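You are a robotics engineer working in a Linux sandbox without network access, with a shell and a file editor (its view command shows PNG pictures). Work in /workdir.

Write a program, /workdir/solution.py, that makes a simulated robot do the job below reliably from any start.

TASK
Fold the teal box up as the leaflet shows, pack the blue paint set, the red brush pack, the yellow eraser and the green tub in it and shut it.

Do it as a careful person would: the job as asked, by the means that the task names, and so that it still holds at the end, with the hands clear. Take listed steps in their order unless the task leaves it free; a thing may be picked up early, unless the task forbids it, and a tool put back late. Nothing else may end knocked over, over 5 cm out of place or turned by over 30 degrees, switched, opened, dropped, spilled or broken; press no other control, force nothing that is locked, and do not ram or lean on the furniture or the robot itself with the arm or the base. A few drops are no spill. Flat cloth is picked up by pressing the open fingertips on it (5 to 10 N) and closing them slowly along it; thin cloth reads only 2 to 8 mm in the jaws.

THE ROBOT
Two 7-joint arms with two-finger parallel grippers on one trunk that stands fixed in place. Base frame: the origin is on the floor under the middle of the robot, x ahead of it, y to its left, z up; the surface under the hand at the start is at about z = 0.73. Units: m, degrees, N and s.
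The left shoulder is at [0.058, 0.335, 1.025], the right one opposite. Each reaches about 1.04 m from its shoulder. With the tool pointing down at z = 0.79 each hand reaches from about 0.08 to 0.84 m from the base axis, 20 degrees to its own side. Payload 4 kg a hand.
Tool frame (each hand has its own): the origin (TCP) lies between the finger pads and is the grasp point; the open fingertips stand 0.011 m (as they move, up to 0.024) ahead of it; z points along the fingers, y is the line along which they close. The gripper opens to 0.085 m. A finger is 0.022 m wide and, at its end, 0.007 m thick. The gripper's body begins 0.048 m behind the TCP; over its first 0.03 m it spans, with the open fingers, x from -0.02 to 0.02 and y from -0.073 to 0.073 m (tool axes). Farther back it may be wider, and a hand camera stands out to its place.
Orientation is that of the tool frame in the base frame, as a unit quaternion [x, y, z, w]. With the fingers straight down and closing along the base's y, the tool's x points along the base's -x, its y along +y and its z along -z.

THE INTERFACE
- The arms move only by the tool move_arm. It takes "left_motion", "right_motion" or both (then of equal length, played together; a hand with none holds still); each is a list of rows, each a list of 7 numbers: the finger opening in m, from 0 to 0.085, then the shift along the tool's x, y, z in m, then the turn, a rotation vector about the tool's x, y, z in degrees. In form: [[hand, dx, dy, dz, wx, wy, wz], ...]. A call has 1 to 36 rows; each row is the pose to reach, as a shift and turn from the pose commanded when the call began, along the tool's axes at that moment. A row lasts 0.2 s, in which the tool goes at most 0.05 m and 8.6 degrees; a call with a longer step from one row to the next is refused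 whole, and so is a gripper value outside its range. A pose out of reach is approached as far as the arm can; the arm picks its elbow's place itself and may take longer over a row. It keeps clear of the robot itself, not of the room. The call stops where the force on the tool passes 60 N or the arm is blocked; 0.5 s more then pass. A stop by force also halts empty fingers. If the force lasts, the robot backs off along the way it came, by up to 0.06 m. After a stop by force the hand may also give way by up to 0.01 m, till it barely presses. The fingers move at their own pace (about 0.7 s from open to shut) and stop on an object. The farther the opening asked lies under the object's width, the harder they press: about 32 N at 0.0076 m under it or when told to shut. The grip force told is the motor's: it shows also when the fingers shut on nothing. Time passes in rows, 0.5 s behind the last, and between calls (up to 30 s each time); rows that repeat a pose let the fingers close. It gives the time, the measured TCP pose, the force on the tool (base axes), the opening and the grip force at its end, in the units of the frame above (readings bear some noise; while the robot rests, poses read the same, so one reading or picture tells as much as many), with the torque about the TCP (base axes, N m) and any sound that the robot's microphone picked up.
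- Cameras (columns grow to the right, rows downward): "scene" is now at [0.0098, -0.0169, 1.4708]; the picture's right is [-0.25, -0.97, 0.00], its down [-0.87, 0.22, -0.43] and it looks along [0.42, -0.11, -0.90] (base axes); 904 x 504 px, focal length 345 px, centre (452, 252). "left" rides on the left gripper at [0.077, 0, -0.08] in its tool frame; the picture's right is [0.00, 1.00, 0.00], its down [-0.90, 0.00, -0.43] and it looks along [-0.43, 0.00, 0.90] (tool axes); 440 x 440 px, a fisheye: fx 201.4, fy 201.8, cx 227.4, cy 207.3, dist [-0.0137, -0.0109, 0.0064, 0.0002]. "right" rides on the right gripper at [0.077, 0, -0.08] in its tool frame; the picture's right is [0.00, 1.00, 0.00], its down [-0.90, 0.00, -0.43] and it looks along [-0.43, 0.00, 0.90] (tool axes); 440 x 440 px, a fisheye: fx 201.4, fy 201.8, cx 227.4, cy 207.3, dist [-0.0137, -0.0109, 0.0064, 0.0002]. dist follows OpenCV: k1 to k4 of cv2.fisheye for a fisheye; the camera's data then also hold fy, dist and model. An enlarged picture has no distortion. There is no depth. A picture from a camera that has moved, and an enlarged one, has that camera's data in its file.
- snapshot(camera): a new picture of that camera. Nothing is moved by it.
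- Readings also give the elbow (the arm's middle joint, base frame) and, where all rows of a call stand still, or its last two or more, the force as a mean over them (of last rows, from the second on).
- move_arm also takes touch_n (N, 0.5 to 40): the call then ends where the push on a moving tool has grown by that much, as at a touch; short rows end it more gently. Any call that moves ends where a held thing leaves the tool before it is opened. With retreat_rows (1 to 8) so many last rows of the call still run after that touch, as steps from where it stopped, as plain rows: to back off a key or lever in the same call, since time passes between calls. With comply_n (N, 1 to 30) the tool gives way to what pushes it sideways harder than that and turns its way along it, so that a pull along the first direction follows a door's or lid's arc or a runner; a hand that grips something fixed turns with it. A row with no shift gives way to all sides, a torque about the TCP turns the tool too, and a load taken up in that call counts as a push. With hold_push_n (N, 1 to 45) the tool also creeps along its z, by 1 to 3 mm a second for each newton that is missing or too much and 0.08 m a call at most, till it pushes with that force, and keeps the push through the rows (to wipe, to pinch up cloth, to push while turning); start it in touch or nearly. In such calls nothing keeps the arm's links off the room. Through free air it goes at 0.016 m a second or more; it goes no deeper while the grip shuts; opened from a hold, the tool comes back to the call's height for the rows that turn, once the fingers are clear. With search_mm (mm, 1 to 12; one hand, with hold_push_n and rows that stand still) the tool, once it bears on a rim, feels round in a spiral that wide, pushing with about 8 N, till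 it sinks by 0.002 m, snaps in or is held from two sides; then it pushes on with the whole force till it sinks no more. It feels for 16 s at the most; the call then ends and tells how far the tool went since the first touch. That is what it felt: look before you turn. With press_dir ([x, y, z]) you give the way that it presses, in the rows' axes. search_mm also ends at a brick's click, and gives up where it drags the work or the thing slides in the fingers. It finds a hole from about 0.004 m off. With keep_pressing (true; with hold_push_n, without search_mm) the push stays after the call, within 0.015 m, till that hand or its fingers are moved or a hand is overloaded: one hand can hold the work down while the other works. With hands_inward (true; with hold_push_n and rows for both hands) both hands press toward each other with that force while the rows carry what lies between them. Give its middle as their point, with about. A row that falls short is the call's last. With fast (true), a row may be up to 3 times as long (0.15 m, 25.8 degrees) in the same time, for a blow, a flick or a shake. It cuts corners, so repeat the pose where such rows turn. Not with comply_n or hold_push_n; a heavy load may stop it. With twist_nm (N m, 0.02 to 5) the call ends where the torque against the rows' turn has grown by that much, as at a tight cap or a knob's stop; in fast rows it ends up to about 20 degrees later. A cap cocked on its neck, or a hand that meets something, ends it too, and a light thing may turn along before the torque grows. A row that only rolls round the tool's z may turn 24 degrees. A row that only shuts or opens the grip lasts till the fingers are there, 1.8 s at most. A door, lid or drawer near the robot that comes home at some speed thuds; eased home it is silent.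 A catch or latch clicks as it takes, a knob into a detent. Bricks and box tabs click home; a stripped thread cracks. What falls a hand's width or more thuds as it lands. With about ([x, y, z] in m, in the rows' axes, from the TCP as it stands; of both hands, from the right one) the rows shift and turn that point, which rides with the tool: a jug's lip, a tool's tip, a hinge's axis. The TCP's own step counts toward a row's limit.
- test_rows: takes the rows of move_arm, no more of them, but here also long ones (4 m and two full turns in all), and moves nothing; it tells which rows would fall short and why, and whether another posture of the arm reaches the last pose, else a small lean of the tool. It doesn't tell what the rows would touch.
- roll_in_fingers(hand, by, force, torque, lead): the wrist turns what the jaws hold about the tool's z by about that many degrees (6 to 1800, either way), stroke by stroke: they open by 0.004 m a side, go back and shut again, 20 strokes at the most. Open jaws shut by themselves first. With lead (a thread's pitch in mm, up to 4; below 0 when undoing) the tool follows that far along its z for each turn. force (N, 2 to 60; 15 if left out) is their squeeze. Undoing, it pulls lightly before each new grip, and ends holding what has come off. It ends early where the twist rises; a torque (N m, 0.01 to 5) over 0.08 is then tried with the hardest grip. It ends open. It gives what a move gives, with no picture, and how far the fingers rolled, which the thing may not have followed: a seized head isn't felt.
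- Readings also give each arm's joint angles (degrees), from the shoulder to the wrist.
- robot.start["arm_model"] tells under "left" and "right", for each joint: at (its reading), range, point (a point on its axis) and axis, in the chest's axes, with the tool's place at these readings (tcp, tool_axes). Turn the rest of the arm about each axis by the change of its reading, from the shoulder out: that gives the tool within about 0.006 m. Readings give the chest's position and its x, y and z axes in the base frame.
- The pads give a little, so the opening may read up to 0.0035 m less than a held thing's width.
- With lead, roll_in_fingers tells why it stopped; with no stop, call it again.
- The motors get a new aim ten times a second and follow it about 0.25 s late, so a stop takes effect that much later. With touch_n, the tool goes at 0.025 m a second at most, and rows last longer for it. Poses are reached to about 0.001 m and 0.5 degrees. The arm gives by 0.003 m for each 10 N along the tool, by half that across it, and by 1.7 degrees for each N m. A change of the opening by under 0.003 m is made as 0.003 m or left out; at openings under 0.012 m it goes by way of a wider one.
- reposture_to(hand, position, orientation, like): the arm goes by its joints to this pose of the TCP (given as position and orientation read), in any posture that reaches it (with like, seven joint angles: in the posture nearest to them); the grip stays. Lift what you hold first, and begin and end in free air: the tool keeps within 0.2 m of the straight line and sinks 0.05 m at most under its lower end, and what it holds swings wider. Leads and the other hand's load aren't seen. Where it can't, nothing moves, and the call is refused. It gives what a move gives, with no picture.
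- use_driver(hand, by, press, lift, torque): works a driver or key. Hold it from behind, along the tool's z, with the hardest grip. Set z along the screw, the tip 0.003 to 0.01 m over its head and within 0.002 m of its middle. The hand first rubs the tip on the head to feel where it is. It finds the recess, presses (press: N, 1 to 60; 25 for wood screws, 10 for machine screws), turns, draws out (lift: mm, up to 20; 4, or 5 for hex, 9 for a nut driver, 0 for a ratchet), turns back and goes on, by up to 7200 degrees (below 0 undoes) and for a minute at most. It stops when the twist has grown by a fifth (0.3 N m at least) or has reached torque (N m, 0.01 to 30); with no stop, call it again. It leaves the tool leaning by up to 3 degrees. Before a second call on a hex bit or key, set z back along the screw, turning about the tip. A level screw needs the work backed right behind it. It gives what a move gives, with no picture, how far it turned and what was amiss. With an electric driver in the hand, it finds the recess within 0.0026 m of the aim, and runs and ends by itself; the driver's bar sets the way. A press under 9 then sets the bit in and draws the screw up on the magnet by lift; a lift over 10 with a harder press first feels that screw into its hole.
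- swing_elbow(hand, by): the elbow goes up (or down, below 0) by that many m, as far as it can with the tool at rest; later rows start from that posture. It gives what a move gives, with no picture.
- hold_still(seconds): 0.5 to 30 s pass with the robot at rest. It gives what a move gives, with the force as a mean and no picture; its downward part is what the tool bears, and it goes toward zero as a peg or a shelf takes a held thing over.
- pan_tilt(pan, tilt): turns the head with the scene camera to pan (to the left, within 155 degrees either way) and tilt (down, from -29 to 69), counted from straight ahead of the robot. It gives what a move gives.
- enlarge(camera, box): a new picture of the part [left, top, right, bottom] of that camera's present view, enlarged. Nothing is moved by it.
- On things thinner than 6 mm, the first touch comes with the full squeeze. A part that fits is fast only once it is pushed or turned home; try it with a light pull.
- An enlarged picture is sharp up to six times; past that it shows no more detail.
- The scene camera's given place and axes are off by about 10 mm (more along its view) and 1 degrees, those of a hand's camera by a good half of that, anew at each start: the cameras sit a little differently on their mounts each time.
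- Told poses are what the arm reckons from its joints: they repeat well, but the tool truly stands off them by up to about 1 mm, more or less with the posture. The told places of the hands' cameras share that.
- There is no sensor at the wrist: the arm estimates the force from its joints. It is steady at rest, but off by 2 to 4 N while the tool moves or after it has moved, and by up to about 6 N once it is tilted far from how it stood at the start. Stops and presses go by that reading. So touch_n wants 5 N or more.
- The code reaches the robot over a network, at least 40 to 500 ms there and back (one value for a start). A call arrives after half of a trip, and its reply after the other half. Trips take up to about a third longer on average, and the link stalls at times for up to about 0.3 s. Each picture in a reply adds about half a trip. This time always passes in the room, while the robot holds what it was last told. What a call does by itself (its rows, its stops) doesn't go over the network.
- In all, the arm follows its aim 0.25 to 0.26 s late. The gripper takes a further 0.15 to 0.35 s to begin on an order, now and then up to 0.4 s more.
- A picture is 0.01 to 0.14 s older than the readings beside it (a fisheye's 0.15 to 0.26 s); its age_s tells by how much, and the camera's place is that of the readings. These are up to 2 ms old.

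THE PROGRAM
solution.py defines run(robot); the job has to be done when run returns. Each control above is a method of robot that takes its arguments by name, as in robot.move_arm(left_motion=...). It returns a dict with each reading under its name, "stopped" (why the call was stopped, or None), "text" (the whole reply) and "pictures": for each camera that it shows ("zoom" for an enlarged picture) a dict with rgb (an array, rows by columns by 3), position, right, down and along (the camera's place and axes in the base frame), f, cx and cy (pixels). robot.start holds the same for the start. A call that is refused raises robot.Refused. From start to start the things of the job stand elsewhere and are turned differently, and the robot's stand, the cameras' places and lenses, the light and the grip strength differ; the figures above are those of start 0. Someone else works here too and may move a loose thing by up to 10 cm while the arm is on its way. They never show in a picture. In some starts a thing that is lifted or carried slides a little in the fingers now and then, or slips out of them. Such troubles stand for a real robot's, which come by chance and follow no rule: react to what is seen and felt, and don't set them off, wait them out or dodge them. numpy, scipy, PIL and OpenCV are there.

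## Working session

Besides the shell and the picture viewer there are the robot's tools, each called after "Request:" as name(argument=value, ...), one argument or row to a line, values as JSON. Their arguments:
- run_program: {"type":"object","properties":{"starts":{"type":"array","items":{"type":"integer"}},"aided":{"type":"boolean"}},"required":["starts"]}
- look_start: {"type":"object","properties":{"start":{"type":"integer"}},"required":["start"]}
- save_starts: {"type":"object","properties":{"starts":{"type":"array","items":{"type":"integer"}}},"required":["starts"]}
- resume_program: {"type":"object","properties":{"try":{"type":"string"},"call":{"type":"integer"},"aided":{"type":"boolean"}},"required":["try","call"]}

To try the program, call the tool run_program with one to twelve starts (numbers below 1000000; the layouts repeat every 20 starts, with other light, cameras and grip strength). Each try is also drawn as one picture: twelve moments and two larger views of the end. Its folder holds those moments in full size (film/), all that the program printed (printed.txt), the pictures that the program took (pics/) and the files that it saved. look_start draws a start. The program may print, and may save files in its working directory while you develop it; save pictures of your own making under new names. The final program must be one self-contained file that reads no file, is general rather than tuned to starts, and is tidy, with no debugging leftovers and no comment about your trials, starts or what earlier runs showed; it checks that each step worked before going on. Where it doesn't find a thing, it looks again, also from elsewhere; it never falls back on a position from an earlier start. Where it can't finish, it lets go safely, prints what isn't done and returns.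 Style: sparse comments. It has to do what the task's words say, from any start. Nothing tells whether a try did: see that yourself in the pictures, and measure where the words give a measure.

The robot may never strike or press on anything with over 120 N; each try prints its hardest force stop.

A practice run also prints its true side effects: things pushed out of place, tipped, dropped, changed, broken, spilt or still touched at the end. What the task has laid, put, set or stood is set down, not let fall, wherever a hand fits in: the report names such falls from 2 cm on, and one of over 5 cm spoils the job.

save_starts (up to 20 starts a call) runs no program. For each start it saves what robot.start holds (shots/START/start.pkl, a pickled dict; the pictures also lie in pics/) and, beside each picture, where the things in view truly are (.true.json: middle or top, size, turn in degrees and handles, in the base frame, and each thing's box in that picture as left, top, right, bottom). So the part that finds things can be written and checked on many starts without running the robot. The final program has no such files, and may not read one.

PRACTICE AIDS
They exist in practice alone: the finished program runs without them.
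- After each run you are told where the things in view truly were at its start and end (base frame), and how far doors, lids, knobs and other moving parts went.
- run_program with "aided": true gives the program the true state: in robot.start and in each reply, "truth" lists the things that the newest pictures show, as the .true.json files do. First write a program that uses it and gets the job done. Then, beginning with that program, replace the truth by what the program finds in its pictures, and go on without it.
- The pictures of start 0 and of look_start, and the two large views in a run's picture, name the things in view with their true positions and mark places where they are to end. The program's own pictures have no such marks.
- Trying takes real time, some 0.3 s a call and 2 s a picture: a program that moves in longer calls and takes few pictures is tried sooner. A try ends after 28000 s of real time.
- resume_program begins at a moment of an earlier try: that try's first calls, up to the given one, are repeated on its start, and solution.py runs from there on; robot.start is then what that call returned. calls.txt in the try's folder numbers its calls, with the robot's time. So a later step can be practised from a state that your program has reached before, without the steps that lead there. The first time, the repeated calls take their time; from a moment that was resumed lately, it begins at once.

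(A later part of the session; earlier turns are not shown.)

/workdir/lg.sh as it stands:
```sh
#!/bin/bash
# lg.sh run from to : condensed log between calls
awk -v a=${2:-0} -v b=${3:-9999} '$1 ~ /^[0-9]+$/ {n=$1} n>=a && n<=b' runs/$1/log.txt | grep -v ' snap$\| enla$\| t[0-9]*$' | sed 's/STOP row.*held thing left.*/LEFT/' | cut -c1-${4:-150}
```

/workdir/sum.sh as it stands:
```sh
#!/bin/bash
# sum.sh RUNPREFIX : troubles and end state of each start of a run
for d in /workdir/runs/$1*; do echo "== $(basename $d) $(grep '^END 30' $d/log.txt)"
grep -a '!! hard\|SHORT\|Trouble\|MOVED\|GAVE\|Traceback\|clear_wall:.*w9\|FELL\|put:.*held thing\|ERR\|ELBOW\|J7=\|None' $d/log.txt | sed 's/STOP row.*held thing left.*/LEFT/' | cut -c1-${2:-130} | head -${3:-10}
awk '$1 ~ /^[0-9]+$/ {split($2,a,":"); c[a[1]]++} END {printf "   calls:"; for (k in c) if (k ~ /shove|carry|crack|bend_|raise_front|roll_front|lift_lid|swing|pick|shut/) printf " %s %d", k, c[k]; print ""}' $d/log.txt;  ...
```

```bash
cd /workdir; cat src/b_model.py src/c_view.py src/c_eyes.py
```

```text
CARD = 2.6
EAR_FOOT = 85


def mirrored(half):
    return [(-x, y) for x, y in half[:1]] + half + [(-x, y) for x, y in half[:0:-1]]


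def blank():
    """name: (parent, outline as it lies flat); an outline runs anticlockwise and begins with its crease."""
    shapes = {
        'floor': (None, mirrored([(81.5, -86.6), (81.5, 86.6)])),
        'front': ('floor', mirrored([(82, 86.6), (82, 137.8)])),
        'top': ('front', mirrored([(82, 137.8), (82, 144.5)])),
        'inner': ('top', mirrored([(78.5, 144.5), (76.5, 194.7), (63, 194.7), (61, 197.2), (28, 197.2), (26, 194.7)])),
        'back': ('floor', mirrored([(-82, -86.6), (-82, -137.7)])),
        'lid': ('back', mirrored([(-77.5, -137.7), (-77.5, -300.7)])),
        'flap': ('lid', mirrored([(-72.4, -300.7), (-60.4, -343.7)]))}
    ear = lambda end: [(EAR_FOOT, 83.3), (130.8, 83.3), (130.8, end - 20), (120, end), (EAR_FOOT, end)]
    for s, tag in ((-1, '-'), (1, '+')):
        for name, parent, outline, e in (
                ('side', 'floor', [(81.5, 83.3), (81.5, -83.3), (132.7, -83.3), (132.7, 83.3)], 1),
                ('front ear', 'side' + tag, ear(143.7), 1), ('back ear', 'side' + tag, ear(141.5), -1),
                ('wing', 'lid', [(77.5, -142.7), (77.5, -295), (120, -278), (120, -190), (109.5, -170.7),
                                 (101.5, -158.2), (91.5, -148.2)], 1)):
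            points = [(s * x, e * y) for x, y in outline]
            shapes[name + tag] = parent, points if s * e > 0 else points[1::-1] + points[:1:-1]
    return shapes


class Panel:
    def __init__(self, parent, outline):
        corners = np.array([(x, y, CARD / 2) for x, y in outline])
        self.parent, self.pivot, self.axis = parent, corners[0], corners[1] - corners[0]
        points, tangents = [], []
        for a, b in zip(corners, np.roll(corners, -1, 0)):
            if abs(a[0]) == abs(b[0]) == EAR_FOOT:
                continue
            length = np.linalg.norm(b - a)
            for s in np.linspace(0, 1, int(length / 5) + 2)[1:-1]:
                points.append(a + (b - a) * s)
                tangents.append((b - a) / length)
        self.points, self.tangents = np.array(points), np.array(tangents)


PANELS = {name: Panel(*shape) for name, shape in blank().items()}
FLAT = dict.fromkeys(PANELS, 0.0)


def descendants(name):
    return [name] + [d for n, p in PANELS.items() if p.parent == name for d in descendants(n)]


def outline(box, fold, eye, names=PANELS):
    """Points on the edges of the faces that look toward eye, the edges' directions and their outward normals."""
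    placed = {'floor': (np.eye(3), np.zeros(3))}

    def place(name):
        if name not in placed:
            panel = PANELS[name]
            (R, t), bend = place(panel.parent), turn(panel.axis, fold[name])
            placed[name] = R @ bend, t + R @ (panel.pivot - bend @ panel.pivot)
        return placed[name]

    parts, eye = [], box.local(eye)
    for name in names:
        (R, t), panel = place(name), PANELS[name]
        points, tangents = panel.points @ R.T + t, panel.tangents @ R.T
        face = R[:, 2] * np.sign(R[:, 2] @ (eye - points[0]))
        parts.append((points + face * CARD / 2, tangents, panel.tangents[:, [1, 0, 2]] * [1, -1, 0] @ R.T))
    points, tangents, normals = map(np.vstack, zip(*parts))
    return box.world(points), tangents @ box.R.T, normals @ box.R.T


class Good:
    """size is (along the fingers' width, between the fingers, height); place and heading are in the box frame."""

    def __init__(self, name, size, place, heading, hues, saturation):
        self.name, self.size, self.place, self.heading = name, size, place, heading
        self.hues, self.saturation, self.round = hues, saturation, size[0] == size[1]

    def postures(self):
        """Its size upright, then as it may lie after a fall."""
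        if self.round:
            return [self.size, self.size[::-1]]
        return [self.size] + [s for s in permutations(self.size) if s[0] > s[1] and s[2] != self.size[2] and s[2] < 40]

    def corners(self, size):
        x, y, z = np.array(size) / 2
        ring = [(cosd(a), sind(a)) for a in range(0, 360, 15)]
        if not self.round:
            return np.array(list(product((-x, x), (-y, y), (0, 2 * z))))
        if size == self.size:
            return np.array([(x * c, y * s, h) for c, s in ring for h in (0, 2 * z)])
        return np.array([(end, y * c, z + z * s) for c, s in ring for end in (-x, x)])


GOODS = (Good('red brush pack', (128, 26, 18), (0, -57), 0, (-12, 18), 0.42),
         Good('blue paint set', (112, 52, 21), (0, -3), 0, (205, 250), 0.33),
         Good('yellow eraser', (34, 44, 18), (-28, 47), 90, (41, 62), 0.62),
         Good('green tub', (36, 36, 37), (29, 47), 90, (85, 146), 0.2))


class View:
    """A picture with its camera. error is the camera's turn (degrees) and shift (mm) in its mount's axes."""

    def __init__(self, picture, error, mount=np.eye(3)):
        self.picture, self.mount = picture, mount
        self.rgb = cv2.GaussianBlur(np.asarray(picture['rgb'], np.float32), (0, 0), 0.7)
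        self.hsv = cv2.cvtColor(self.rgb, cv2.COLOR_RGB2HSV)
        r, g, b = cv2.split(self.rgb)
        self.chroma = g - r
        self.teal = np.clip((g - r) / (g + r + 20) * 6 - 0.4, 0, 1)
        self.correct(error)

    def correct(self, error):
        p, M = self.picture, self.mount
        self.eye = p['position'] + M @ error[3:] / 1000
        self.R = M @ Rot.from_rotvec(error[:3], degrees=True).as_matrix() @ M.T @ np.column_stack(
            [p['right'], p['down'], p['along']])

    def project(self, points):
        p, c = self.picture, (points - self.eye) @ self.R
        if p.get('model') == 'fisheye':
            r = np.hypot(c[..., 0], c[..., 1]) + 1e-9
            t = np.arctan2(r, c[..., 2])
            scale = t * np.polyval([*p['dist'][::-1], 1], t * t) / r
        else:
            scale = 1 / np.maximum(c[..., 2], 1e-3)
        return c[..., :2] * scale[..., None] * [p['f'], p.get('fy') or p['f']] + [p['cx'] - 0.5, p['cy'] - 0.5]

    def ground(self, uv, z, guess):
        """The point at height z that is seen at uv."""
        return np.r_[least_squares(lambda p: self.project(np.r_[p, z]) - uv, guess[:2]).x, z]

    def pixels_per_mm(self, point):
        return self.picture['f'] / np.linalg.norm(point - self.eye) / 1000

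    @staticmethod
    def sample(image, uv):
        return np.nan_to_num(map_coordinates(image, [uv[..., 1], uv[..., 0]], order=1, cval=np.nan))

    def edges(self, points, tangents, normals):
        uv = self.project(points)
        n = (self.project(points + tangents * 1e-3) - uv)[:, ::-1] * [1, -1]
        n *= np.sign(np.sum(n * (self.project(points + normals * 1e-3) - uv), 1))[:, None]
        return uv, n / (np.linalg.norm(n, axis=1, keepdims=True) + 1e-9)

    def contrast(self, edges, off):
        """For each edge point: teal off px inside it, and not teal as far outside."""
        uv, n = self.edges(*edges)
        inside = np.all((uv > off) & (uv < np.array(self.teal.shape[::-1]) - off - 1), 1)
        return (self.sample(self.teal, uv - n * off) - self.sample(self.teal, uv + n * off)) * inside

    def match(self, edges, reach):
        """Which edge points have the end of a teal face within reach px, where that is, and across what direction."""
        uv, n = self.edges(*edges)
        s = np.arange(-reach - 2, reach + 2.01, 0.5)
        line = uv[:, None] + s[:, None] * n[:, None]
        chroma, teal = self.sample(self.chroma, line), self.sample(self.teal, line)
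        drop = chroma[:, :-4] - chroma[:, 4:]
        valid = (teal[:, :-8] > 0.6) & (np.minimum(teal[:, 6:-2], teal[:, 8:]) < 0.4)
        i = np.argmax(drop[:, 2:-2] * valid * np.exp(-(s[4:-4] / (1.5 * reach)) ** 2), 1)
        rows = np.arange(len(i))
        a, b, c = (drop[rows, i + k] for k in (1, 2, 3))
        at = s[i + 4] + 0.5 * np.clip((c - a) / np.maximum(4 * b - 2 * a - 2 * c, 1e-3), -1, 1)
        ok = valid[rows, i] & (b > 10) & np.all((line >= 0) & (line <= np.array(self.teal.shape[::-1]) - 1), (1, 2))
        return ok, (uv + at[:, None] * n)[ok], n[ok]

    def search(self, box, fold, panels=PANELS):
        """The box's pose that fits best, on grids of (span mm, step mm, span degrees, step degrees)."""
        for span, step, swing, notch in ((120, 12, 24, 4), (12, 4, 4.5, 1.5)):
            teal = cv2.GaussianBlur(self.teal, (0, 0), 0.4 * step * self.pixels_per_mm(box.o))
            points, _, normals = (a[::3] for a in outline(box, fold, self.eye, panels))
            pairs = np.array([points - normals * step / 1000, points + normals * step / 1000]) - box.o
            grid = np.arange(-span, span + 1, step) / 1000
            places = box.o + np.array([(x, y, 0) for x in grid for y in grid])
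            found = []
            for a in np.arange(-swing, swing + 0.1, notch):
                seen = self.sample(teal, self.project(places[:, None, None] + pairs @ turn(EZ, a).T))
                score = np.mean(seen[:, 0] * (1.3 - seen[:, 1]), 1)
                found.append((score.max(), a, places[score.argmax()]))
            _, a, o = max(found, key=lambda f: f[0])
            box = Frame(o, wrap(box.yaw + a))
        return box

    def scan(self, box, fold, ranges, off):
        """Sets the folds named in ranges to the values there that fit best."""
        names, off = descendants(next(iter(ranges))), max(1.5, off * self.pixels_per_mm(box.o))
        trials = [dict(zip(ranges, values)) for values in product(*ranges.values())]
        fold.update(max(trials, key=lambda t: self.contrast(outline(box, {**fold, **t}, self.eye, names), off).sum()))

    def refine(self, box, fold, names=(), panels=PANELS):
        """Fits the box's pose and the folds named; returns the pose and the number of edge points that agree."""
        start = np.array([0, 0, 0] + [fold[n] for n in names], float)

        def edges(x):
            frame = Frame(box.o + [x[0] / 1000, x[1] / 1000, 0], box.yaw + x[2])
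            return frame, outline(frame, {**fold, **dict(zip(names, x[3:]))}, self.eye, panels)

        def misfit(x):
            return np.r_[np.sum((self.project(edges(x)[1][0][ok]) - uv) * n, 1), (x - start) / 10]

        x = start
        for reach in (5, 3, 1.8):
            ok, uv, n = self.match(edges(x)[1], max(2, round(reach * self.pixels_per_mm(box.o))))
            fit = least_squares(misfit, x, loss='cauchy', f_scale=0.8, max_nfev=12)
            x = fit.x
        fold.update(zip(names, x[3:]))
        return edges(x)[0], int(np.sum(np.abs(fit.fun[:len(uv)]) < 1.2))

    def patches(self, good):
        """The outlines of the largest patches in the good's colour, without and with their glare and shade."""
        (low, high), (h, s, v) = good.hues, cv2.split(self.hsv)
        hue = (h - low) % 360 < high - low
        masks = [cv2.morphologyEx(np.uint8(hue & (s > good.saturation * k) & (v > dark)), cv2.MORPH_OPEN, np.ones((3, 3)))
                 for k, dark in ((1, 25), (0.55, 4))]
        for mask in masks:
            labels = cv2.connectedComponents(cv2.dilate(mask, np.ones((7, 7))))[1] * mask
            sure = np.bincount(labels[masks[0] > 0], minlength=1)
            largest = [i for i in np.argsort(-sure)[:3] if sure[i] > 36]
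            for group in [[i] for i in largest] + [largest[:2]] * (len(largest) > 1):
                yield cv2.convexHull(np.argwhere(np.isin(labels, group))[:, ::-1].astype(np.int32))[:, 0]

    def surround(self, hull):
        """The shares of grey and of teal around a patch."""
        patch = cv2.fillConvexPoly(np.zeros(self.teal.shape, np.uint8), hull, 1)
        ring = cv2.dilate(patch, np.ones((17, 17))) > cv2.dilate(patch, np.ones((7, 7)))
        return np.mean(self.hsv[ring, 1] < 0.28), np.mean(self.teal[ring] > 0.6)

    def fit(self, hull, corners, start):
        """The pose on start's level in which corners fill the hull, and the misfit in mm."""
        ways = np.array([(cosd(a), sind(a)) for a in range(0, 360, 10)]).T
        extent, scale = np.max(hull @ ways, 0) + 0.5, self.pixels_per_mm(start.o)
        frame = lambda x: Frame(start.o + [x[0] / 1000, x[1] / 1000, 0], start.yaw + x[2])

        def misfit(x):
            over = (np.max(self.project(frame(x).world(corners)) @ ways, 0) - extent) / scale
            return np.r_[over - np.clip(np.median(over), -1.5, 2.5), x[2] / 200]

        best = least_squares(misfit, np.zeros(3), loss='soft_l1', f_scale=0.7, max_nfev=25)
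        return frame(best.x), np.mean(np.abs(best.fun))


def calibrate(box, views):
    """Fits the flat blank's pose and each camera's error to (camera, view) pairs."""
    cameras = list(dict(views))
    spread = np.array([50, 50, 10] + [1, 1, 1, 9, 9, 9] * len(cameras))

    def apply(x):
        for camera, view in views:
            view.correct(x[3:].reshape(-1, 6)[cameras.index(camera)])
        return Frame(box.o + [x[0] / 1000, x[1] / 1000, 0], box.yaw + x[2])

    def misfit(x):
        points = outline(apply(x), FLAT, box.o + EZ)[0]
        return np.concatenate([np.sum((view.project(points[ok]) - uv) * n, 1)
                               for (_, view), (ok, uv, n) in zip(views, matches)] + [x / spread])

    x = np.zeros(len(spread))
    seen = [view.search(box, FLAT) for _, view in views]
    box = seen[-1]
    for reach in (8, 5, 3, 2):
        matches = [view.match(outline(at, FLAT, view.eye), reach) for (_, view), at in zip(views, seen)]
        fit = least_squares(misfit, x, loss='cauchy', f_scale=reach / 4, x_scale=spread, max_nfev=25)
        x = fit.x
        seen = [apply(x)] * len(views)
    close = np.split(np.abs(fit.fun[:-len(x)]) < 1, np.cumsum([len(m[1]) for m in matches])[:-1])
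    return seen[0], dict(zip(cameras, x[3:].reshape(-1, 6))), [int(c.sum()) for c in close]


class Table:
    """The table seen from above: the blank's patch, the front edge, and the room between the other things."""
    CELL, CORNER = 0.005, np.array([0.1, -0.9])

    def __init__(self, view, z):
        cells = np.moveaxis(np.indices((180, 320)), 0, -1) * self.CELL + self.CORNER
        uv = view.project(np.dstack([cells, np.full(cells.shape[:2], z)]))
        _, labels, stats, _ = cv2.connectedComponentsWithStats((view.sample(view.teal, uv) > 0.6).astype(np.uint8))
        patch = (labels == 1 + np.argmax(np.r_[stats[1:, 4], 0])).astype(np.uint8)
        self.blank, self.z = cells[patch > 0], z
        if len(self.blank) * self.CELL ** 2 < 0.05:
            raise Failed('finding the blank')
        grown = lambda n: cv2.dilate(patch, np.ones((n, n))) > 0
        h, s, v = (view.sample(channel, uv) for channel in cv2.split(view.hsv))
        wood = [np.median(c[grown(15) & ~grown(5)]) for c in (h, s, v)]
        free = grown(5) | (abs(h - wood[0]) < 7) & (abs(s - wood[1]) < 0.14) & (v > 0.6 * wood[2])
        x, ahead = cells[:, 0, 0], abs(cells[0, :, 1]) < 0.35
        self.edge = max(x[(free[:, ahead].mean(1) < 0.5) & (x < self.blank[:, 0].mean() - 0.08)], default=x[0])
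        free = cv2.morphologyEx((free | (x < self.edge + 0.02)[:, None]).astype(np.uint8), cv2.MORPH_CLOSE, np.ones((3, 3)))
        distance = lambda m: cv2.distanceTransform(m, cv2.DIST_L2, 5) * self.CELL * 1000
        self.distance = distance(free) - distance(1 - free)

    def room(self, points):
        """The distance in mm from each point to the nearest thing."""
        return map_coordinates(self.distance, ((points[:, :2] - self.CORNER) / self.CELL).T, order=1, mode='nearest')

    def guesses(self):
        centre = self.blank.mean(0)
        along = np.linalg.svd(self.blank - centre, full_matrices=False)[2][0]
        return [Frame([*(centre + 0.066 * d), self.z], np.degrees(np.arctan2(-d[0], d[1]))) for d in (along, -along)]


class Seen:
    """A good as it lies: the middle of its foot, and its size that way up."""

    def __init__(self, at, size, misfit):
        self.at, self.size, self.misfit = at, size, misfit


class Eyes:
    # How near an edge to look (mm), the angles to try, and by how much the fold can have come undone.
    SCANS = {'side': (1.3, np.arange(-4, 125, 1.5), 45), 'front ear': (1.3, np.arange(-40, 130, 1.5), 45),
             'back ear': (1.3, np.arange(-40, 130, 1.5), 45), 'wing': (1.3, np.arange(-8, 125, 1.5), 45),
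             'flap': (2, np.arange(-40, 115, 2), 45), 'back': (3, np.arange(-2, 100, 4), 120),
             'lid': (3, np.arange(-4, 100, 2), 120), 'front': (1.5, np.arange(0, 100, 2), 120)}

    def __init__(self, robot):
        self.robot, self.scene = robot, None
        self.error = {camera: np.zeros(6) for camera in ('scene', *HANDS)}

    def view(self, camera, mount=np.eye(3)):
        return View(self.robot.snapshot(camera=camera)['pictures'][camera], self.error[camera], mount)

    def zoom(self, centre, half):
        """The scene camera's view of half mm to either side of centre."""
        size = np.array(self.scene.teal.shape[::-1])
        half = np.minimum(half * self.scene.pixels_per_mm(centre) * size / size[0], size / 2)
        middle = np.clip(self.scene.project(centre), half, size - half)
        box = [int(v) for v in (*(middle - half), *(middle + half))]
        return View(self.robot.enlarge(camera='scene', box=box)['pictures']['zoom'], self.error['scene'])

    def find_blank(self, z):
        self.scene = self.view('scene')
        guesses = Table(self.scene, z).guesses()
        return max((self.scene.refine(self.scene.search(b, FLAT), FLAT) for b in guesses), key=lambda f: f[1])[0]

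    def calibrate(self, box, views):
        """Returns the blank's pose, or None if the views don't agree on it."""
        box, errors, support = calibrate(box, views)
        if min(support) < 70:
            return None
        self.error = errors
        self.scene.correct(errors['scene'])
        return box

    def find_box(self, box, fold, names):
        """Returns the box's pose and sets the folds named."""
        known = [n for n in PANELS if not any(n in descendants(m) for m in names)]
        for _ in range(3):
            view = self.zoom(box.world([0, -70, 20]), 400)
            near, support = view.refine(box, fold, (), known)
            far, more = view.refine(view.search(box, fold, known), fold, (), known)
            if more > 1.1 * support + 5 and not far.near(box, 4, 2):
                box = far
                continue
            joint = ('back', 'lid') if 'lid' in names else ()
            for group in [joint] * bool(joint) + [(n,) for n in names if n not in joint]:
                offs, angles, undone = zip(*(self.SCANS[n.rstrip('+-')] for n in group))
                view.scan(near, fold, {n: a[a > fold[n] - u] for n, a, u in zip(group, angles, undone)}, offs[0])
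            box, support = view.refine(near, fold, names)
            if support > 40:
                return box
        raise Failed('finding the box')

    def find_good(self, good, view, table, expected=None):
        """Looks for the good on the board, the table, the box's floor or its wall."""
        found = []
        for hull in view.patches(good):
            grey, teal = view.surround(hull)
            for level in (CARD, 53) if teal > 0.3 else (12 * (grey > 0.4),):
                z = table + level / 1000
                o = view.ground((hull.min(0) + hull.max(0)) / 2, z + good.size[2] / 2000, view.eye + view.R[:, 2] * 0.3)
                for size in good.postures()[:1 if level > 12 else None]:
                    for yaw in (0,) if good.round and size == good.size else (0, 45, 90, 135):
                        at, misfit = view.fit(hull, good.corners(size), Frame([*o[:2], z], yaw))
                        away = 0 if expected is None else np.linalg.norm((at.o - expected)[:2])
                        found.append(Seen(at, size, misfit + (size != good.size or level > 12) + 8 * away))
        best = min(found, key=lambda seen: seen.misfit, default=None)
        return best if best and best.misfit < 4 else None

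    def find_held(self, good, view, held):
        """Where the good is in the fingers: where it should be, unless it is clearly seen to have slid."""
        fits = [view.fit(hull, good.corners(held.size), held.at) for hull in view.patches(good)]
        return min([(held.at, 1.0)] + [f for f in fits if f[0].near(held.at, 45)], key=lambda f: f[1])[0]
```

```bash
cd /workdir; cat src/z_dev.py; ls runs | tail -20; ./sum.sh 064 150 14
```

```text
import pickle, sys, traceback, time
SHORT = {'right side': 'S-', 'left side': 'S+', 'right front ear': 'EF-', 'left front ear': 'EF+', 'right back ear': 'EB-', 'left back ear': 'EB+',
         'front wall': 'F', 'wall top': 'T', 'inner wall': 'I', 'back wall': 'B', 'lid': 'L', 'lid flap': 'P', 'right lid wing': 'W-', 'left lid wing': 'W+'}
CENTRES = np.array([[0.525, -0.21], [0.472, -0.249], [0.481, -0.108], [0.49, -0.135], [0.392, -0.167], [0.39, -0.053], [0.444, -0.288], [0.497, -0.15], [0.465, -0.171], [0.501, -0.201],
                    [0.537, -0.136], [0.552, -0.187], [0.511, -0.265], [0.443, -0.16], [0.559, -0.168], [0.504, -0.079], [0.35, -0.144], [0.498, -0.18], [0.564, -0.194], [0.52, -0.163]])


def note(*a):
    with open('log.txt', 'a') as f: print(*a, file=f)


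def print(*a, say=print, **k):
    if not k: note('PRINT', *a)
    say(*a, **k)


class Watch:
    """Logs every call; keeps the truth of aided runs."""
    def __init__(s, robot):
        s.r, s.seen, s.things, s.n, s.job, s.shown, s.cpu = robot, {}, {}, globals().get('FIRST', 0), None, {}, time.process_time()
        s.absorb(robot.start); s.first = s.box(); s.idx = []

    def absorb(s, r):
        for t in r.get('truth') or []: s.things[t['name']] = t

    def box(s):
        t = s.things.get('teal box')
        return t and Frame([*t['centre'][:2], 0.73], wrap(t['yaw'] + 180))

    def layout(s): return int(np.argmin(np.linalg.norm(CENTRES - s.first.o[:2], axis=1)))

    def line(s, k, r, kw):
        fr = [f for f in traceback.extract_stack()[:-2] if f.name not in ('go', 'go2', 'move', 'both', 'wait', 'run', '<module>', 'zoom', 'reposture', 'call', 'play', 'find_box', 'look', 'look2', 'view', 'hand_view', '<lambda>', 'attempt', 'play2') and f.filename == run.__code__.co_filename]
        out = '%3d %s:%d' % (s.n, fr[-1].name if fr else '', fr[-1].lineno if fr else 0)
        B = s.job and s.job.box or s.box()
        if 'clock' in r and B:
            out += ' t%.0f' % r['clock']
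            for h in HANDS:
                F = np.array(r[h + '_wrist_force']) @ B.R
                if h + '_motion' not in kw and kw.get('hand') != h and (np.linalg.norm(F - s.shown.get(h, 0)) < 4): continue
                s.shown[h] = F
                R = Rot.from_quat(r[h + '_orientation']).as_matrix(); w = r[h + '_grip_width']
                tip = B.local(r[h + '_position'] + R[:, 2] * tip_ahead(w)); e = B.local(r[h + '_position']) - B.local(s.job.g.cmd[h].p)
                sw = min(range(-90, 91, 2), key=lambda a: np.linalg.norm(elbow(h, Pose(r[h + '_position'], R, 0), a) - r[h + '_elbow']))
                out += ' %s%d(%.0f,%.0f,%.1f)' % (h[0].upper(), sw, *tip) + (' ELBOW%.2f' % r['left_elbow'][1] if h == 'left' and r['left_elbow'][1] > 0.385 else '') + (' J7=%.0f' % r[h + '_joint angles'][6] if abs(r[h + '_joint angles'][6]) > 160 else '') + (' e(%.0f,%.0f,%.0f)' % tuple(e) if np.abs(e).max() > 1.5 else '') + (' F(%.0f,%.0f,%.0f)' % tuple(F) if np.abs(F).max() > 4.5 else '') + ' w%.1f' % (w * 1000) + (' g%.0f' % r[h + '_grasp_force'] if r[h + '_grasp_force'] > 2 else '')
        else: out += ' ' + k[:4]
        T = s.box()
        if T and B and r.get('truth'):
            d = B.local(T.o); a = wrap(T.yaw - B.yaw); tl = s.things['teal box']['tilt']
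            now = np.r_[d[:2], a, tl]
            if np.abs(now - s.shown.get('box', 0)).max() > 1.4: s.shown['box'] = now; out += ' box(%.0f,%.0f y%.0f t%.0f)' % tuple(now)
            for t in r['truth']:
                n = SHORT.get(t['name'][9:])
                if n and 'now' in t and abs(t['now'] - s.shown.get(n, 0)) > 1.5:
                    s.shown[n] = t['now']; out += ' %s%.0f' % (n + ' ' * (len(n) > 1), t['now'])
        if r.get('stopped'): out += ' STOP ' + re.sub(r'stopped in |\(| hand\)|the ', '', str(r['stopped']))[:44]
        for key in r:
            if (key.startswith('hardest') or 'sound' in key or 'heard' in key) and s.seen.get(key) != r[key]:
                s.seen[key] = r[key]; out += ' !! %s %s' % (key[:14], r[key])
        note(out, *[l[:150] for l in r['text'].split('\n') if 'clock' in r and l.split(':')[0] not in r and not l.startswith('stopped') and 'times; it has' not in l and l.strip()])

    def __getattr__(s, k):
        f = getattr(s.r, k)
        if not callable(f) or k == 'Refused': return f
        def call(**kw):
            r = f(**kw); s.n += 1; s.absorb(r); s.line(k, r, kw)
            for name, p in (r.get('pictures') or {}).items():
                s.idx.append(dict(n=s.n, name=name, kw=kw, cam={a: b for a, b in p.items() if a != 'rgb'}, things=dict(s.things), fresh=[t['name'] for t in r.get('truth') or []],
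                                  last={a: b for a, b in s.job.g.last.items() if a.startswith(HANDS)}, where=[x.name for x in traceback.extract_stack()[-6:-1]]))
            return r
        return call


def run(robot):
    robot = Watch(robot); job = robot.job = Job(robot)
    spy(job, robot)
    first = globals().get('STAGE', 0)
    if first:
        job.g.wait(0.5); restore(job)
    try:
        for i, (_, step) in list(enumerate(STEPS))[first:globals().get('LAST', 99)]:
            note('== stage %d %s (after call %d)' % (i, step.__name__, robot.n))
            pickle.dump(keep(job), open('stage%d.pkl' % i, 'wb'))
            if first: step(job)
            elif not attempt(job, step): print('GAVE UP', step.__name__); break
        if robot.things and job.fold['back'] > 70:
            for t in (0.5, 30):
                job.g.wait(t); robot.snapshot(camera='scene'); note('END', t, state(robot))
    except Failed as e:
        print('FAILED', e)
    except Exception:
        note(traceback.format_exc()); print(traceback.format_exc()[-400:])
    pickle.dump(robot.idx, open('index.pkl', 'wb'))


def state(robot):
    T = lambda n: robot.things.get('teal box ' + n, {})
    return ' '.join('%s %.1f' % (SHORT[n], T(n).get('now', -99)) for n in ('back wall', 'lid', 'lid flap', 'right lid wing', 'left lid wing', 'right side', 'left side')) + ' lid z %.1f' % (T('lid').get('centre', [0] * 3)[2] * 1000 - 730)


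def keep(job):
    plain = lambda v: ('Frame', v.o.tolist(), v.yaw) if isinstance(v, Frame) else v
    return dict(n=job.robot.n, box=plain(job.box), fold=job.fold, cmd={h: (q.p.tolist(), q.R.tolist(), q.w) for h, q in job.g.cmd.items()}, things=job.robot.things,
                error={c: e.tolist() for c, e in job.eyes.error.items()}, table=job.table and {k: v.astype(np.float32) if isinstance(v, np.ndarray) else v for k, v in vars(job.table).items() if k != 'blank'} if job.fold['side-'] < 10 else None)


def restore(job):
    import base64
    k = pickle.loads(base64.b64decode(KEPT))
    job.box, job.fold = k['box'] and Frame(*k['box'][1:]), k['fold']
    job.g.cmd = {h: Pose(p, np.array(R), w) for h, (p, R, w) in k['cmd'].items()}
    job.robot.things = {**k['things'], **job.robot.things}
    job.eyes.error = {c: np.array(e) for c, e in k['error'].items()}; job.eyes.scene = job.eyes.view('scene')
    if k['table']: job.table = Table.__new__(Table); vars(job.table).update(k['table'])


TRUE = {'side-': 'right side', 'side+': 'left side', 'front ear-': 'right front ear', 'front ear+': 'left front ear', 'back ear-': 'right back ear',
        'back ear+': 'left back ear', 'front': 'front wall', 'top': 'wall top', 'inner': 'inner wall', 'back': 'back wall', 'lid': 'lid',
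        'flap': 'lid flap', 'wing-': 'right lid wing', 'wing+': 'left lid wing'}


def spy(job, robot):
    play = job.g.play
    def play2(rows, options):
        why = play(rows, options)
        if why == 'out of reach':
            m = {h + '_motion': [[0.03, *map(float, job.g.measured(h).R.T @ (p[-1].p - job.g.measured(h).p)), *map(float, Rot.from_matrix(job.g.measured(h).R.T @ p[-1].R).as_rotvec(degrees=True))]] for h, p in rows.items()}
            note('    SHORT', {h: np.round(job.g.last[h + '_joint angles']).tolist() for h in rows}, robot.test_rows(**m)['text'][:400].replace('\n', ' '))
        return why
    job.g.play = play2
    go, drops = job.g.go, dict(globals().get('DROPS', {}))
    def go2(left=None, right=None, **kw):
        name = job.unpacked and job.unpacked[0].name.split()[1]
        if kw.get('carrying') and isinstance(left, list) and len(left) == 3 and name in drops:
            y = drops.pop(name); q = left[2].moved(job.box.R @ EY * (y - job.unpacked[0].place[1]) / 1000); note('    DROP', name, y)
            go(left=left[:2] + [q]); go(left=[q.moved(w=q.w + 0.02)] * 4); job.g.cmd['left'] = q.moved(w=q.w + 0.02); go(left=q); robot.snapshot(camera='scene')
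            t = robot.things[job.unpacked[0].name]; note('    lies', job.box.local(t['centre']).round(), 'tilt', t.get('tilt'), 'yaw', t['yaw']); return False
        return go(left, right, **kw)
    job.g.go = go2
    look, good, held = job.look, job.eyes.find_good, job.eyes.find_held
    def look2(*names):
        t = time.process_time(); r = look(*names); T = robot.box(); out = ''
        if T:
            d = job.box.local(T.o); a = wrap(T.yaw - job.box.yaw)
            if np.abs(d[:2]).max() > 2.4 or abs(a) > 1.6: out += ' ERR(%.0f,%.0f y%.0f)' % (*d[:2], a)
        for n in names: out += ' %s %.0f/%.0f' % (SHORT[TRUE[n]], job.fold[n], robot.things.get('teal box ' + TRUE[n], {}).get('now', -99))
        if out or not r: note('    saw%s%s' % (out, '' if r else ' MOVED to %.3f %.3f %.0f' % (*job.box.o[:2], job.box.yaw)))
        return r
    def tell(g, at, what):
        t = robot.things.get(g.name)
        note('    %s %s' % (what, g.name), at and '%s z%.0f' % (job.box.local(at.o)[:2].round(), job.box.local(at.o)[2]),
             'err %s y%.0f foot%.0f' % (((at.o[:2] - t['centre'][:2]) * 1000).round(), wrap(at.yaw - t['yaw'] + 90 * ('eraser' in g.name), 180), t['foot_top_z'][0] * 1000 - 730) if t and at else '')
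    def good2(g, view, z, *a):
        s = good(g, view, z, *a); tell(g, s and s.at, 'good m%.1f%s' % (s.misfit, ' FELL' * (s.size != g.size)) if s else 'good'); return s
    def held2(g, view, h):
        at = held(g, view, h); tell(g, at, 'held' + ' (unseen)' * (at is h.at)); return at
    job.look, job.eyes.find_good, job.eyes.find_held = look2, good2, held2
060_start38
060_start39
060_start43
060_start51
061_start51
062_start30
062_start32
062_start34
062_start40
062_start41
062_start45
062_start47
062_start71
063_start47
064_start32
064_start36
064_start41
064_start44
064_start46
064_start47
== 064_start32 END 30 B 87.4 L 91.2 P 88.3 W- 88.0 W+ 88.0 S- 89.4 S+ 89.4 lid z 54.0
    saw MOVED to 0.473 -0.268 8
    saw MOVED to 0.440 -0.196 2
 64 bend_side:907 t152 L2(-128,34,93.5) J7=-168 w30.0
 71 crack:891 t160 L-6(-128,35,28.6) J7=-162 w30.0
164 straighten_sides:970 t362 L0(-90,30,42.2) J7=-161 w30.0 R38(91,30,40.4) w30.0
191 roll_front:1021 t430 L38(-0,185,54.6) ELBOW0.39 w50.8
   calls: bend_flap 7 shut 17 carry 12 swing 8 roll_front 9 bend_side 30 raise_front 6 swing_back 6 bend_top 5 pick 8 bend_wing 14 shove 3 bend_ear 20 crack 18 lift_lid 5
== 064_start36 END 30 B 89.7 L 92.3 P 87.9 W- 87.5 W+ 87.6 S- 89.3 S+ 89.4 lid z 50.0
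  1 survey:800 t3 L-24(248,288,286.5) J7=-176 w0.0 g22 R2(37,-187,286.5) J7=176 w0.0 g23
    saw MOVED to 0.393 -0.128 23
 51 bend_side:907 t143 L4(-127,36,92.9) J7=-171 e(0,2,-0) w30.0 box(-1,1 y0 t0)
 58 crack:891 t156 L-4(-127,36,28.0) J7=-165 w30.0
151 straighten_sides:970 t394 L-2(-91,30,41.6) J7=-161 w29.6 R30(90,31,40.9) w30.0
190 roll_front:1021 t508 L44(-1,184,54.9) ELBOW0.42 w50.2 box(-0,1 y-0 t0)
   calls: bend_flap 7 shut 17 carry 6 swing 8 roll_front 18 bend_side 28 raise_front 6 swing_back 6 bend_top 5 pick 8 bend_wing 14 shove 3 bend_ear 20 crack 18 lift_lid 5
== 064_start41 END 30 B 89.9 L 92.0 P 88.2 W- 87.7 W+ 88.3 S- 89.4 S+ 89.4 lid z 50.0
 34 set_elbow:212 t86 R36(60,-39,130.2) J7=-165 w30.0
    saw MOVED to 0.464 -0.190 -14
 62 bend_side:907 t152 L2(-128,34,91.8) J7=-168 w30.0
 69 crack:891 t162 L-6(-128,34,27.3) J7=-162 w30.0
169 straighten_sides:970 t387 L0(-90,31,40.8) J7=-161 w30.4 R26(90,30,40.0) w30.0
196 roll_front:1021 t460 L38(-1,185,54.2) ELBOW0.39 w50.5
   calls: bend_flap 7 shut 17 carry 12 swing 8 roll_front 9 bend_side 28 raise_front 6 swing_back 6 bend_top 5 pick 8 bend_wing 14 bend_ear 22 crack 23 lift_lid 5
== 064_start44 END 30 B 89.3 L 91.8 P 88.3 W- 87.8 W+ 87.7 S- 89.8 S+ 89.6 lid z 51.0
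  1 survey:800 t3 L-24(-0,392,285.7) J7=-175 w0.0 g24 R18(90,-119,286.2) J7=161 w0.0 g24
 46 bend_side:907 t116 L-14(-128,35,93.0) J7=-171 w29.9
 53 crack:891 t127 L-20(-127,35,28.4) J7=-164 w29.9
 57 crack:898 t139 L-20(-127,35,27.8) J7=-164 w29.9 S- 24
 60 bend_side:917 t142 L-20(-127,35,33.4) J7=-162 w29.9
 74 set_elbow:212 t174 L12(-1,171,111.4) J7=-160 w29.9
145 straighten_sides:970 t333 L-16(-91,31,41.0) J7=-162 w29.6 R28(90,30,40.4) w29.9
148 set_elbow:212 t342 L12(-1,171,109.5) J7=-160 w29.6
183 set_elbow:212 t434 L12(-0,170,109.6) J7=-160 w24.5
   calls: bend_flap 7 shut 17 carry 6 swing 8 roll_front 9 bend_side 28 raise_front 6 swing_back 6 bend_top 5 pick 8 bend_wing 14 bend_ear 20 crack 18 lift_lid 5
== 064_start46 END 30 B 87.4 L 91.1 P 88.3 W- 88.1 W+ 88.1 S- 89.4 S+ 89.5 lid z 55.0
  1 survey:800 t1 L22(-184,474,286.0) ELBOW0.39 w0.0 g29 R26(19,-5,286.0) w0.0 g30
    saw MOVED to 0.427 -0.254 -13
 61 bend_side:907 t141 L4(-127,35,92.3) J7=-169 w30.0
 68 crack:891 t150 L-4(-127,35,27.1) J7=-163 w30.0
160 straighten_sides:970 t353 L0(-90,30,42.3) J7=-162 w29.5 R28(90,30,41.1) w30.0
   calls: bend_flap 7 shut 17 carry 12 swing 8 roll_front 9 bend_side 28 raise_front 6 swing_back 6 bend_top 5 pick 8 bend_wing 14 bend_ear 20 crack 18 lift_lid 5
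== 064_start47 
  1 survey:800 t3 L-24(21,371,286.2) J7=-176 w0.0 g23 R12(-60,-142,285.7) J7=166 w0.0 g23
 44 bend_side:907 t106 L4(-125,36,92.3) J7=-169 w30.0
 51 crack:891 t116 L-4(-127,36,27.4) J7=-164 w30.0
    saw S- 89/89 EB- -13/-13 MOVED to 0.496 -0.191 11
159 straighten_sides:970 t342 L-10(-90,31,40.3) J7=-163 w29.6 R34(90,30,41.2) w30.0 box(1,1 y0 t0)
160 straighten_sides:971 t345 L-10(-91,30,82.9) J7=-162 w29.6 R34(90,30,83.1) w30.0 S- 90 S+ 90
    SHORT {'right': [-43.0, 83.0, -41.0, 18.0, 3.0, 118.0, 37.0]} right hand would fall short: row 1 (row 1: joint 6 at its end (1 is at the shoulder)
    SHORT {'right': [-44.0, 87.0, -43.0, 19.0, -0.0, 118.0, 36.0]} right hand would fall short: row 1 (row 1: joint 6 at its end (1 is at the shoulder
    SHORT {'right': [-45.0, 88.0, -48.0, 20.0, 2.0, 117.0, 35.0]} right hand would fall short: row 1 (row 1: joint 6 at its end (1 is at the shoulder)
    SHORT {'right': [-23.0, 72.0, -30.0, 10.0, -2.0, 117.0, 21.0]} right hand would fall short: row 1 (row 1: joint 6 at its end (1 is at the shoulder
    SHORT {'right': [-22.0, 72.0, -30.0, 11.0, -2.0, 116.0, 21.0]} right hand would fall short: row 1 (row 1: joint 6 at its end (1 is at the shoulder
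    SHORT {'right': [-22.0, 73.0, -30.0, 10.0, -2.0, 117.0, 22.0]} right hand would fall short: row 1 (row 1: joint 6 at its end (1 is at the shoulder
    SHORT {'right': [-23.0, 73.0, -39.0, 9.0, 6.0, 117.0, 22.0]} right hand would fall short: row 1 (row 1: joint 6 at its end (1 is at the shoulder);
    SHORT {'right': [-22.0, 74.0, -38.0, 8.0, 6.0, 119.0, 22.0]} right hand would fall short: row 1 (row 1: joint 6 at its end (1 is at the shoulder);
   calls: carry 6 roll_front 20 bend_side 29 raise_front 6 swing_back 14 bend_top 5 bend_wing 79 bend_ear 27 crack 23 lift_lid 5
```

```bash
cd /workdir; grep -an '== stage' runs/064_start47/log.txt; awk '/== stage 6/{p=1} p' runs/064_start47/log.txt | grep -v ' snap$\| enla$\| t[0-9]*$' | cut -c1-220 | head -70
```

```text
1:== stage 0 survey (after call 0)
30:== stage 1 place_blank (after call 28)
46:== stage 2 fold_sides (after call 43)
116:== stage 3 fold_ears (after call 108)
178:== stage 4 fold_front (after call 163)
238:== stage 5 raise_back (after call 218)
278:== stage 6 fold_lid (after call 250)
== stage 6 fold_lid (after call 250)
251 bend_wing:1119 t554 R36(-117,-202,143.7) w85.2
252 pinch:1070 t555 R34(-111,-195,133.3) w2.9 g24
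253 bend_wing:1121 t562 R-2(-48,-193,137.0) e(-1,-2,-0) w4.8 g26 W- 147 P-26 L10
255 bend_wing:1123 t578 R6(-78,-176,148.8) w2.9 g24 W- 88 P-13 L15
256 bend_wing:1125 t580 R6(-79,-239,241.2) w34.8
257 bend_wing:1126 t584 L14(-1,26,8.1) e(2,-4,13) F(1,-0,16) w51.2 g3 R30(0,-276,244.3) w85.2
    saw B 37/90 L 14/15 W- 89/88
    saw W- 89/88
260 bend_wing:1119 t587 R38(120,-248,214.2) e(-2,-48,70) w85.2
261 bend_wing:1119 test
    SHORT {'right': [-23.0, 72.0, -30.0, 10.0, -2.0, 117.0, 21.0]} right hand would fall short: row 1 (row 1: joint 6 at its end (1 is at the shoulder); short by 0.081 m and 22.0 degrees; no clear posture reaches the las
262 pinch:1070 t589 R36(118,-238,200.0) e(-3,-45,67) w0.0 g23
263 pinch:1070 test
    SHORT {'right': [-22.0, 72.0, -30.0, 11.0, -2.0, 116.0, 21.0]} right hand would fall short: row 1 (row 1: joint 6 at its end (1 is at the shoulder); short by 0.077 m and 22.0 degrees; no clear posture reaches the las
264 bend_wing:1125 t590 R36(117,-243,207.7) e(-4,20,-27) w85.2
265 bend_wing:1125 test
    SHORT {'right': [-22.0, 73.0, -30.0, 10.0, -2.0, 117.0, 22.0]} right hand would fall short: row 1 (row 1: joint 6 at its end (1 is at the shoulder); short by 0.034 m and 21.0 degrees; no clear posture reaches the las
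266 bend_wing:1126 t592 R28(0,-276,245.3) e(0,-0,2) w85.2
    saw B 37/90 L 14/15 W+ 1/0
    saw W+ 1/0
269 bend_wing:1119 t595 R46(117,-249,214.2) e(-4,-49,70) w85.2
270 bend_wing:1119 test
    SHORT {'right': [-23.0, 73.0, -39.0, 9.0, 6.0, 117.0, 22.0]} right hand would fall short: row 1 (row 1: joint 6 at its end (1 is at the shoulder); short by 0.082 m and 22.0 degrees; no clear posture reaches the last 
271 pinch:1070 t597 R46(116,-239,199.7) e(-5,-46,67) w0.0 g17
272 pinch:1070 test
    SHORT {'right': [-22.0, 74.0, -38.0, 8.0, 6.0, 119.0, 22.0]} right hand would fall short: row 1 (row 1: joint 6 at its end (1 is at the shoulder); short by 0.077 m and 20.0 degrees; no clear posture reaches the last 
273 bend_wing:1125 t598 R44(116,-244,208.3) e(-6,19,-26) w85.2
274 bend_wing:1125 test
    SHORT {'right': [-23.0, 74.0, -39.0, 10.0, 6.0, 117.0, 22.0]} right hand would fall short: row 1 (row 1: joint 6 at its end (1 is at the shoulder); short by 0.033 m and 21.0 degrees; no clear posture reaches the last
275 bend_wing:1126 t600 R36(0,-276,244.0) F(1,-1,-5) w85.2
    saw B 37/90 L 14/15 W+ 1/0
    saw W+ 1/0
278 bend_wing:1119 t604 R42(116,-250,214.6) e(-5,-50,71) w85.2
279 bend_wing:1119 test
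    SHORT {'right': [-23.0, 73.0, -37.0, 10.0, 4.0, 117.0, 22.0]} right hand would fall short: row 1 (row 1: joint 6 at its end (1 is at the shoulder); short by 0.082 m and 22.0 degrees; no clear posture reaches the last
280 pinch:1070 t606 R42(115,-239,200.1) e(-6,-46,67) w0.0 g23
281 pinch:1070 test
    SHORT {'right': [-23.0, 73.0, -37.0, 10.0, 4.0, 118.0, 22.0]} right hand would fall short: row 1 (row 1: joint 6 at its end (1 is at the shoulder); short by 0.078 m and 20.0 degrees; no clear posture reaches the last
282 bend_wing:1125 t608 R42(114,-244,206.9) e(-7,20,-27) w85.2
283 bend_wing:1125 test
    SHORT {'right': [-23.0, 74.0, -37.0, 10.0, 4.0, 118.0, 22.0]} right hand would fall short: row 1 (row 1: joint 6 at its end (1 is at the shoulder); short by 0.034 m and 21.0 degrees; no clear posture reaches the last
284 bend_wing:1126 t610 R34(0,-275,244.7) w85.2
    saw B 37/90 L 14/15 W+ 1/0
    saw W+ 1/0
287 bend_wing:1119 t613 R42(119,-248,214.4) e(-2,-48,70) w85.2
288 bend_wing:1119 test
    SHORT {'right': [-23.0, 73.0, -36.0, 8.0, 2.0, 118.0, 22.0]} right hand would fall short: row 1 (row 1: joint 6 at its end (1 is at the shoulder); short by 0.081 m and 22.0 degrees; no clear posture reaches the last 
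289 pinch:1070 t615 R40(118,-238,200.2) e(-3,-45,67) w0.0 g22
290 pinch:1070 test
    SHORT {'right': [-23.0, 73.0, -35.0, 10.0, 3.0, 117.0, 22.0]} right hand would fall short: row 1 (row 1: joint 6 at its end (1 is at the shoulder); short by 0.077 m and 22.0 degrees; no clear posture reaches the last
291 bend_wing:1125 t616 R40(117,-243,206.0) e(-4,20,-27) w81.6
292 bend_wing:1125 test
    SHORT {'right': [-22.0, 74.0, -35.0, 8.0, 3.0, 118.0, 22.0]} right hand would fall short: row 1 (row 1: joint 6 at its end (1 is at the shoulder); short by 0.034 m and 21.0 degrees; no clear posture reaches the last 
293 bend_wing:1126 t618 R36(-0,-276,244.2) w84.8
    saw B 37/90 L 14/15 W+ 1/0
    saw W+ 1/0
PRINT Trouble: folding the wing
296 let_go:785 t624 L10(-2,51,212.2) e(-1,2,-12) w63.6
297 let_go:785 test
    SHORT {'left': [32.0, 35.0, -14.0, 81.0, -8.0, 44.0, -140.0]} every row is in reach
298 let_go:785 t626 R36(-0,-305,284.4) w84.8
299 aside:772 t630 L12(29,435,286.0) w0.0 g21 B36
300 aside:772 t633 R4(-117,-209,286.2) w0.0 g22
301 set_elbow:212 t635 R18(-117,-210,285.3) w0.0 g22
302 bend_wing:1119 t640 R44(119,-248,214.2) e(-3,-48,70) w85.2
303 bend_wing:1119 test
    SHORT {'right': [-23.0, 73.0, -39.0, 9.0, 6.0, 118.0, 21.0]} right hand would fall short: row 1 (row 1: joint 6 at its end (1 is at the shoulder); short by 0.081 m and 22.0 degrees; no clear posture reaches the last 
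304 pinch:1070 t641 R44(117,-238,199.3) e(-3,-45,66) w0.0 g22
305 pinch:1070 test
```

```bash
cd /workdir; ./lg.sh 064_start47 26 50 200; ./lg.sh 064_start47 218 252 220; grep -a '!!' runs/064_start47/log.txt | cut -c1-250; ls runs/064_start47
```

```text
 27 survey:815 t69 L14(-6,396,286.1) w0.0 g24
== stage 1 place_blank (after call 28)
 29 aside:772 t75 L14(-5,396,286.7) w0.0 g23
 30 aside:772 t76 R22(-107,-256,285.4) w0.0 g23
 32 place_blank:864 t79 R34(60,-40,129.7) w30.0
 33 place_blank:866 t83 L38(-127,0,52.4) w30.0 R38(127,1,52.4) w30.0
 35 carry:834 t85 L36(-128,-1,28.4) w30.0 R40(128,0,28.6) w30.0
 36 carry:836 t86 L36(-127,1,4.7) e(-0,1,4) F(-1,3,9) w30.4 R40(127,1,3.1) e(0,1,2) F(0,0,5) w30.0
 37 carry:837 t88 L36(-116,-0,6.4) e(-6,-0,-3) F(-7,1,-0) w31.2 g4 R38(114,-1,9.4) e(4,-0,0) F(7,-0,-3) w31.2 g4
 38 carry:841 t92 L38(-168,-18,5.0) e(-6,1,-2) F(-5,2,-0) w31.2 g4 R36(60,-54,5.5) e(4,-1,1) F(8,-2,-2) w31.2 g4 box(-54,-35 y-9 t0)
 39 carry:845 t94 L38(-127,1,6.5) w30.0 R36(127,-0,4.2) w30.0 box(-1,2 y0 t0)
 40 carry:846 t95 L34(-96,131,96.7) w30.0 R36(127,0,33.5) w30.0
 41 aside:772 t98 L14(-17,436,286.1) e(3,1,-0) w0.0 g23
 42 aside:772 t102 R22(-20,-224,287.2) w0.0 g24
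== stage 2 fold_sides (after call 43)
 44 bend_side:907 t106 L4(-125,36,92.3) J7=-169 w30.0
 45 hold:757 t109 R34(32,-14,81.3) w50.4
 47 hold:760 t112 R32(32,-14,13.3) w50.4
 48 hold:763 t113 R34(32,-13,6.3) e(0,1,8) F(-2,-1,17) w52.0 g5
 49 hold:765 t115 R32(31,-14,5.9) e(4,1,11) F(2,1,22) w53.2 g9
218 park:747 t482 L4(0,170,110.2) w0.0 g23 R28(-1,-169,109.3) w49.1
== stage 5 raise_back (after call 218)
    saw EB- 92/91 EB+ 92/91
220 hold:757 t485 L12(0,28,82.3) w49.7
222 hold:760 t486 L14(-0,27,14.5) w49.7
223 hold:763 t488 L14(0,27,8.2) e(0,-1,9) F(-0,4,13) w50.8 g3
224 hold:765 t489 L14(0,27,7.9) e(0,-1,13) F(-2,7,20) w51.6 g6
226 lift_lid:1077 t494 R58(1,-337,29.0) w30.4
227 lift_lid:1079 t496 R56(1,-326,3.9) e(1,-3,3) w30.8 g2
228 lift_lid:1080 t501 R56(0,-240,171.4) e(0,-3,1) F(-0,-6,0) w30.8 P5
230 lift_lid:1082 t508 R58(1,-359,153.3) w30.4 P1
    saw B 1/-0 L 21/-0 P 3/1
232 swing_back:1087 t512 R44(-0,-360,112.4) e(-0,4,20) w70.5
233 swing_back:1087 test
    SHORT {'right': [-43.0, 83.0, -41.0, 18.0, 3.0, 118.0, 37.0]} right hand would fall short: row 1 (row 1: joint 6 at its end (1 is at the shoulder); short by 0.019 m and 15.0 degrees; no clear posture reaches the last
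234 swing_back:1089 t513 R46(-0,-337,93.7) e(-1,-21,21) w70.5
235 swing_back:1089 test
    SHORT {'right': [-44.0, 87.0, -43.0, 19.0, -0.0, 118.0, 36.0]} right hand would fall short: row 1 (row 1: joint 6 at its end (1 is at the shoulder); short by 0.019 m and 5.0 degrees; no clear posture reaches the last
236 pinch:1070 t514 R50(-2,-321,83.2) e(-2,-12,14) F(1,1,-5) w3.2 g24
237 pinch:1070 test
    SHORT {'right': [-45.0, 88.0, -48.0, 20.0, 2.0, 117.0, 35.0]} right hand would fall short: row 1 (row 1: joint 6 at its end (1 is at the shoulder); short by 0.013 m and 4.0 degrees; no clear posture reaches the last 
238 swing_back:1091 t521 R22(-1,-1,218.2) F(-5,-2,-2) w3.6 g24 box(2,-0 y2 t0) P-2
240 swing_back:1093 t527 L14(0,26,8.1) e(1,-3,13) F(-0,3,18) w51.6 g5 R38(2,-235,187.0) e(2,-2,3) w3.2 g24
241 swing_back:1095 t530 R40(1,-275,242.8) F(1,0,-5) w84.8
    saw B 24/-0 L 26/-0 P -0/-1
243 swing_back:1087 t532 R40(1,-288,206.4) w69.9 box(0,-0 y0 t0)
244 swing_back:1089 t534 R40(-0,-257,169.2) w69.9 L28
245 pinch:1070 t535 R40(0,-251,163.6) w2.9 g24
246 swing_back:1091 t542 R20(-0,-4,218.0) F(-4,-4,-5) w3.2 g24 P-10 B90
248 swing_back:1093 t548 R38(0,-233,185.3) F(1,2,-5) w2.9 g23 P-1 L19
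249 swing_back:1095 t550 R38(-0,-276,243.7) w85.2
    saw B 36/90 L 21/19 P -4/-1
== stage 6 fold_lid (after call 250)
251 bend_wing:1119 t554 R36(-117,-202,143.7) w85.2
252 pinch:1070 t555 R34(-111,-195,133.3) w2.9 g24
206 roll_front:1028 t456 L22(1,85,17.3) e(1,-4,21) F(-4,7,26) w9.6 g23 I99 T81 !! heard click, click
calls.txt
film
film.png
index.pkl
log.txt
pics
printed.txt
solution.py
stage0.pkl
stage1.pkl
stage2.pkl
stage3.pkl
stage4.pkl
stage5.pkl
stage6.pkl
```

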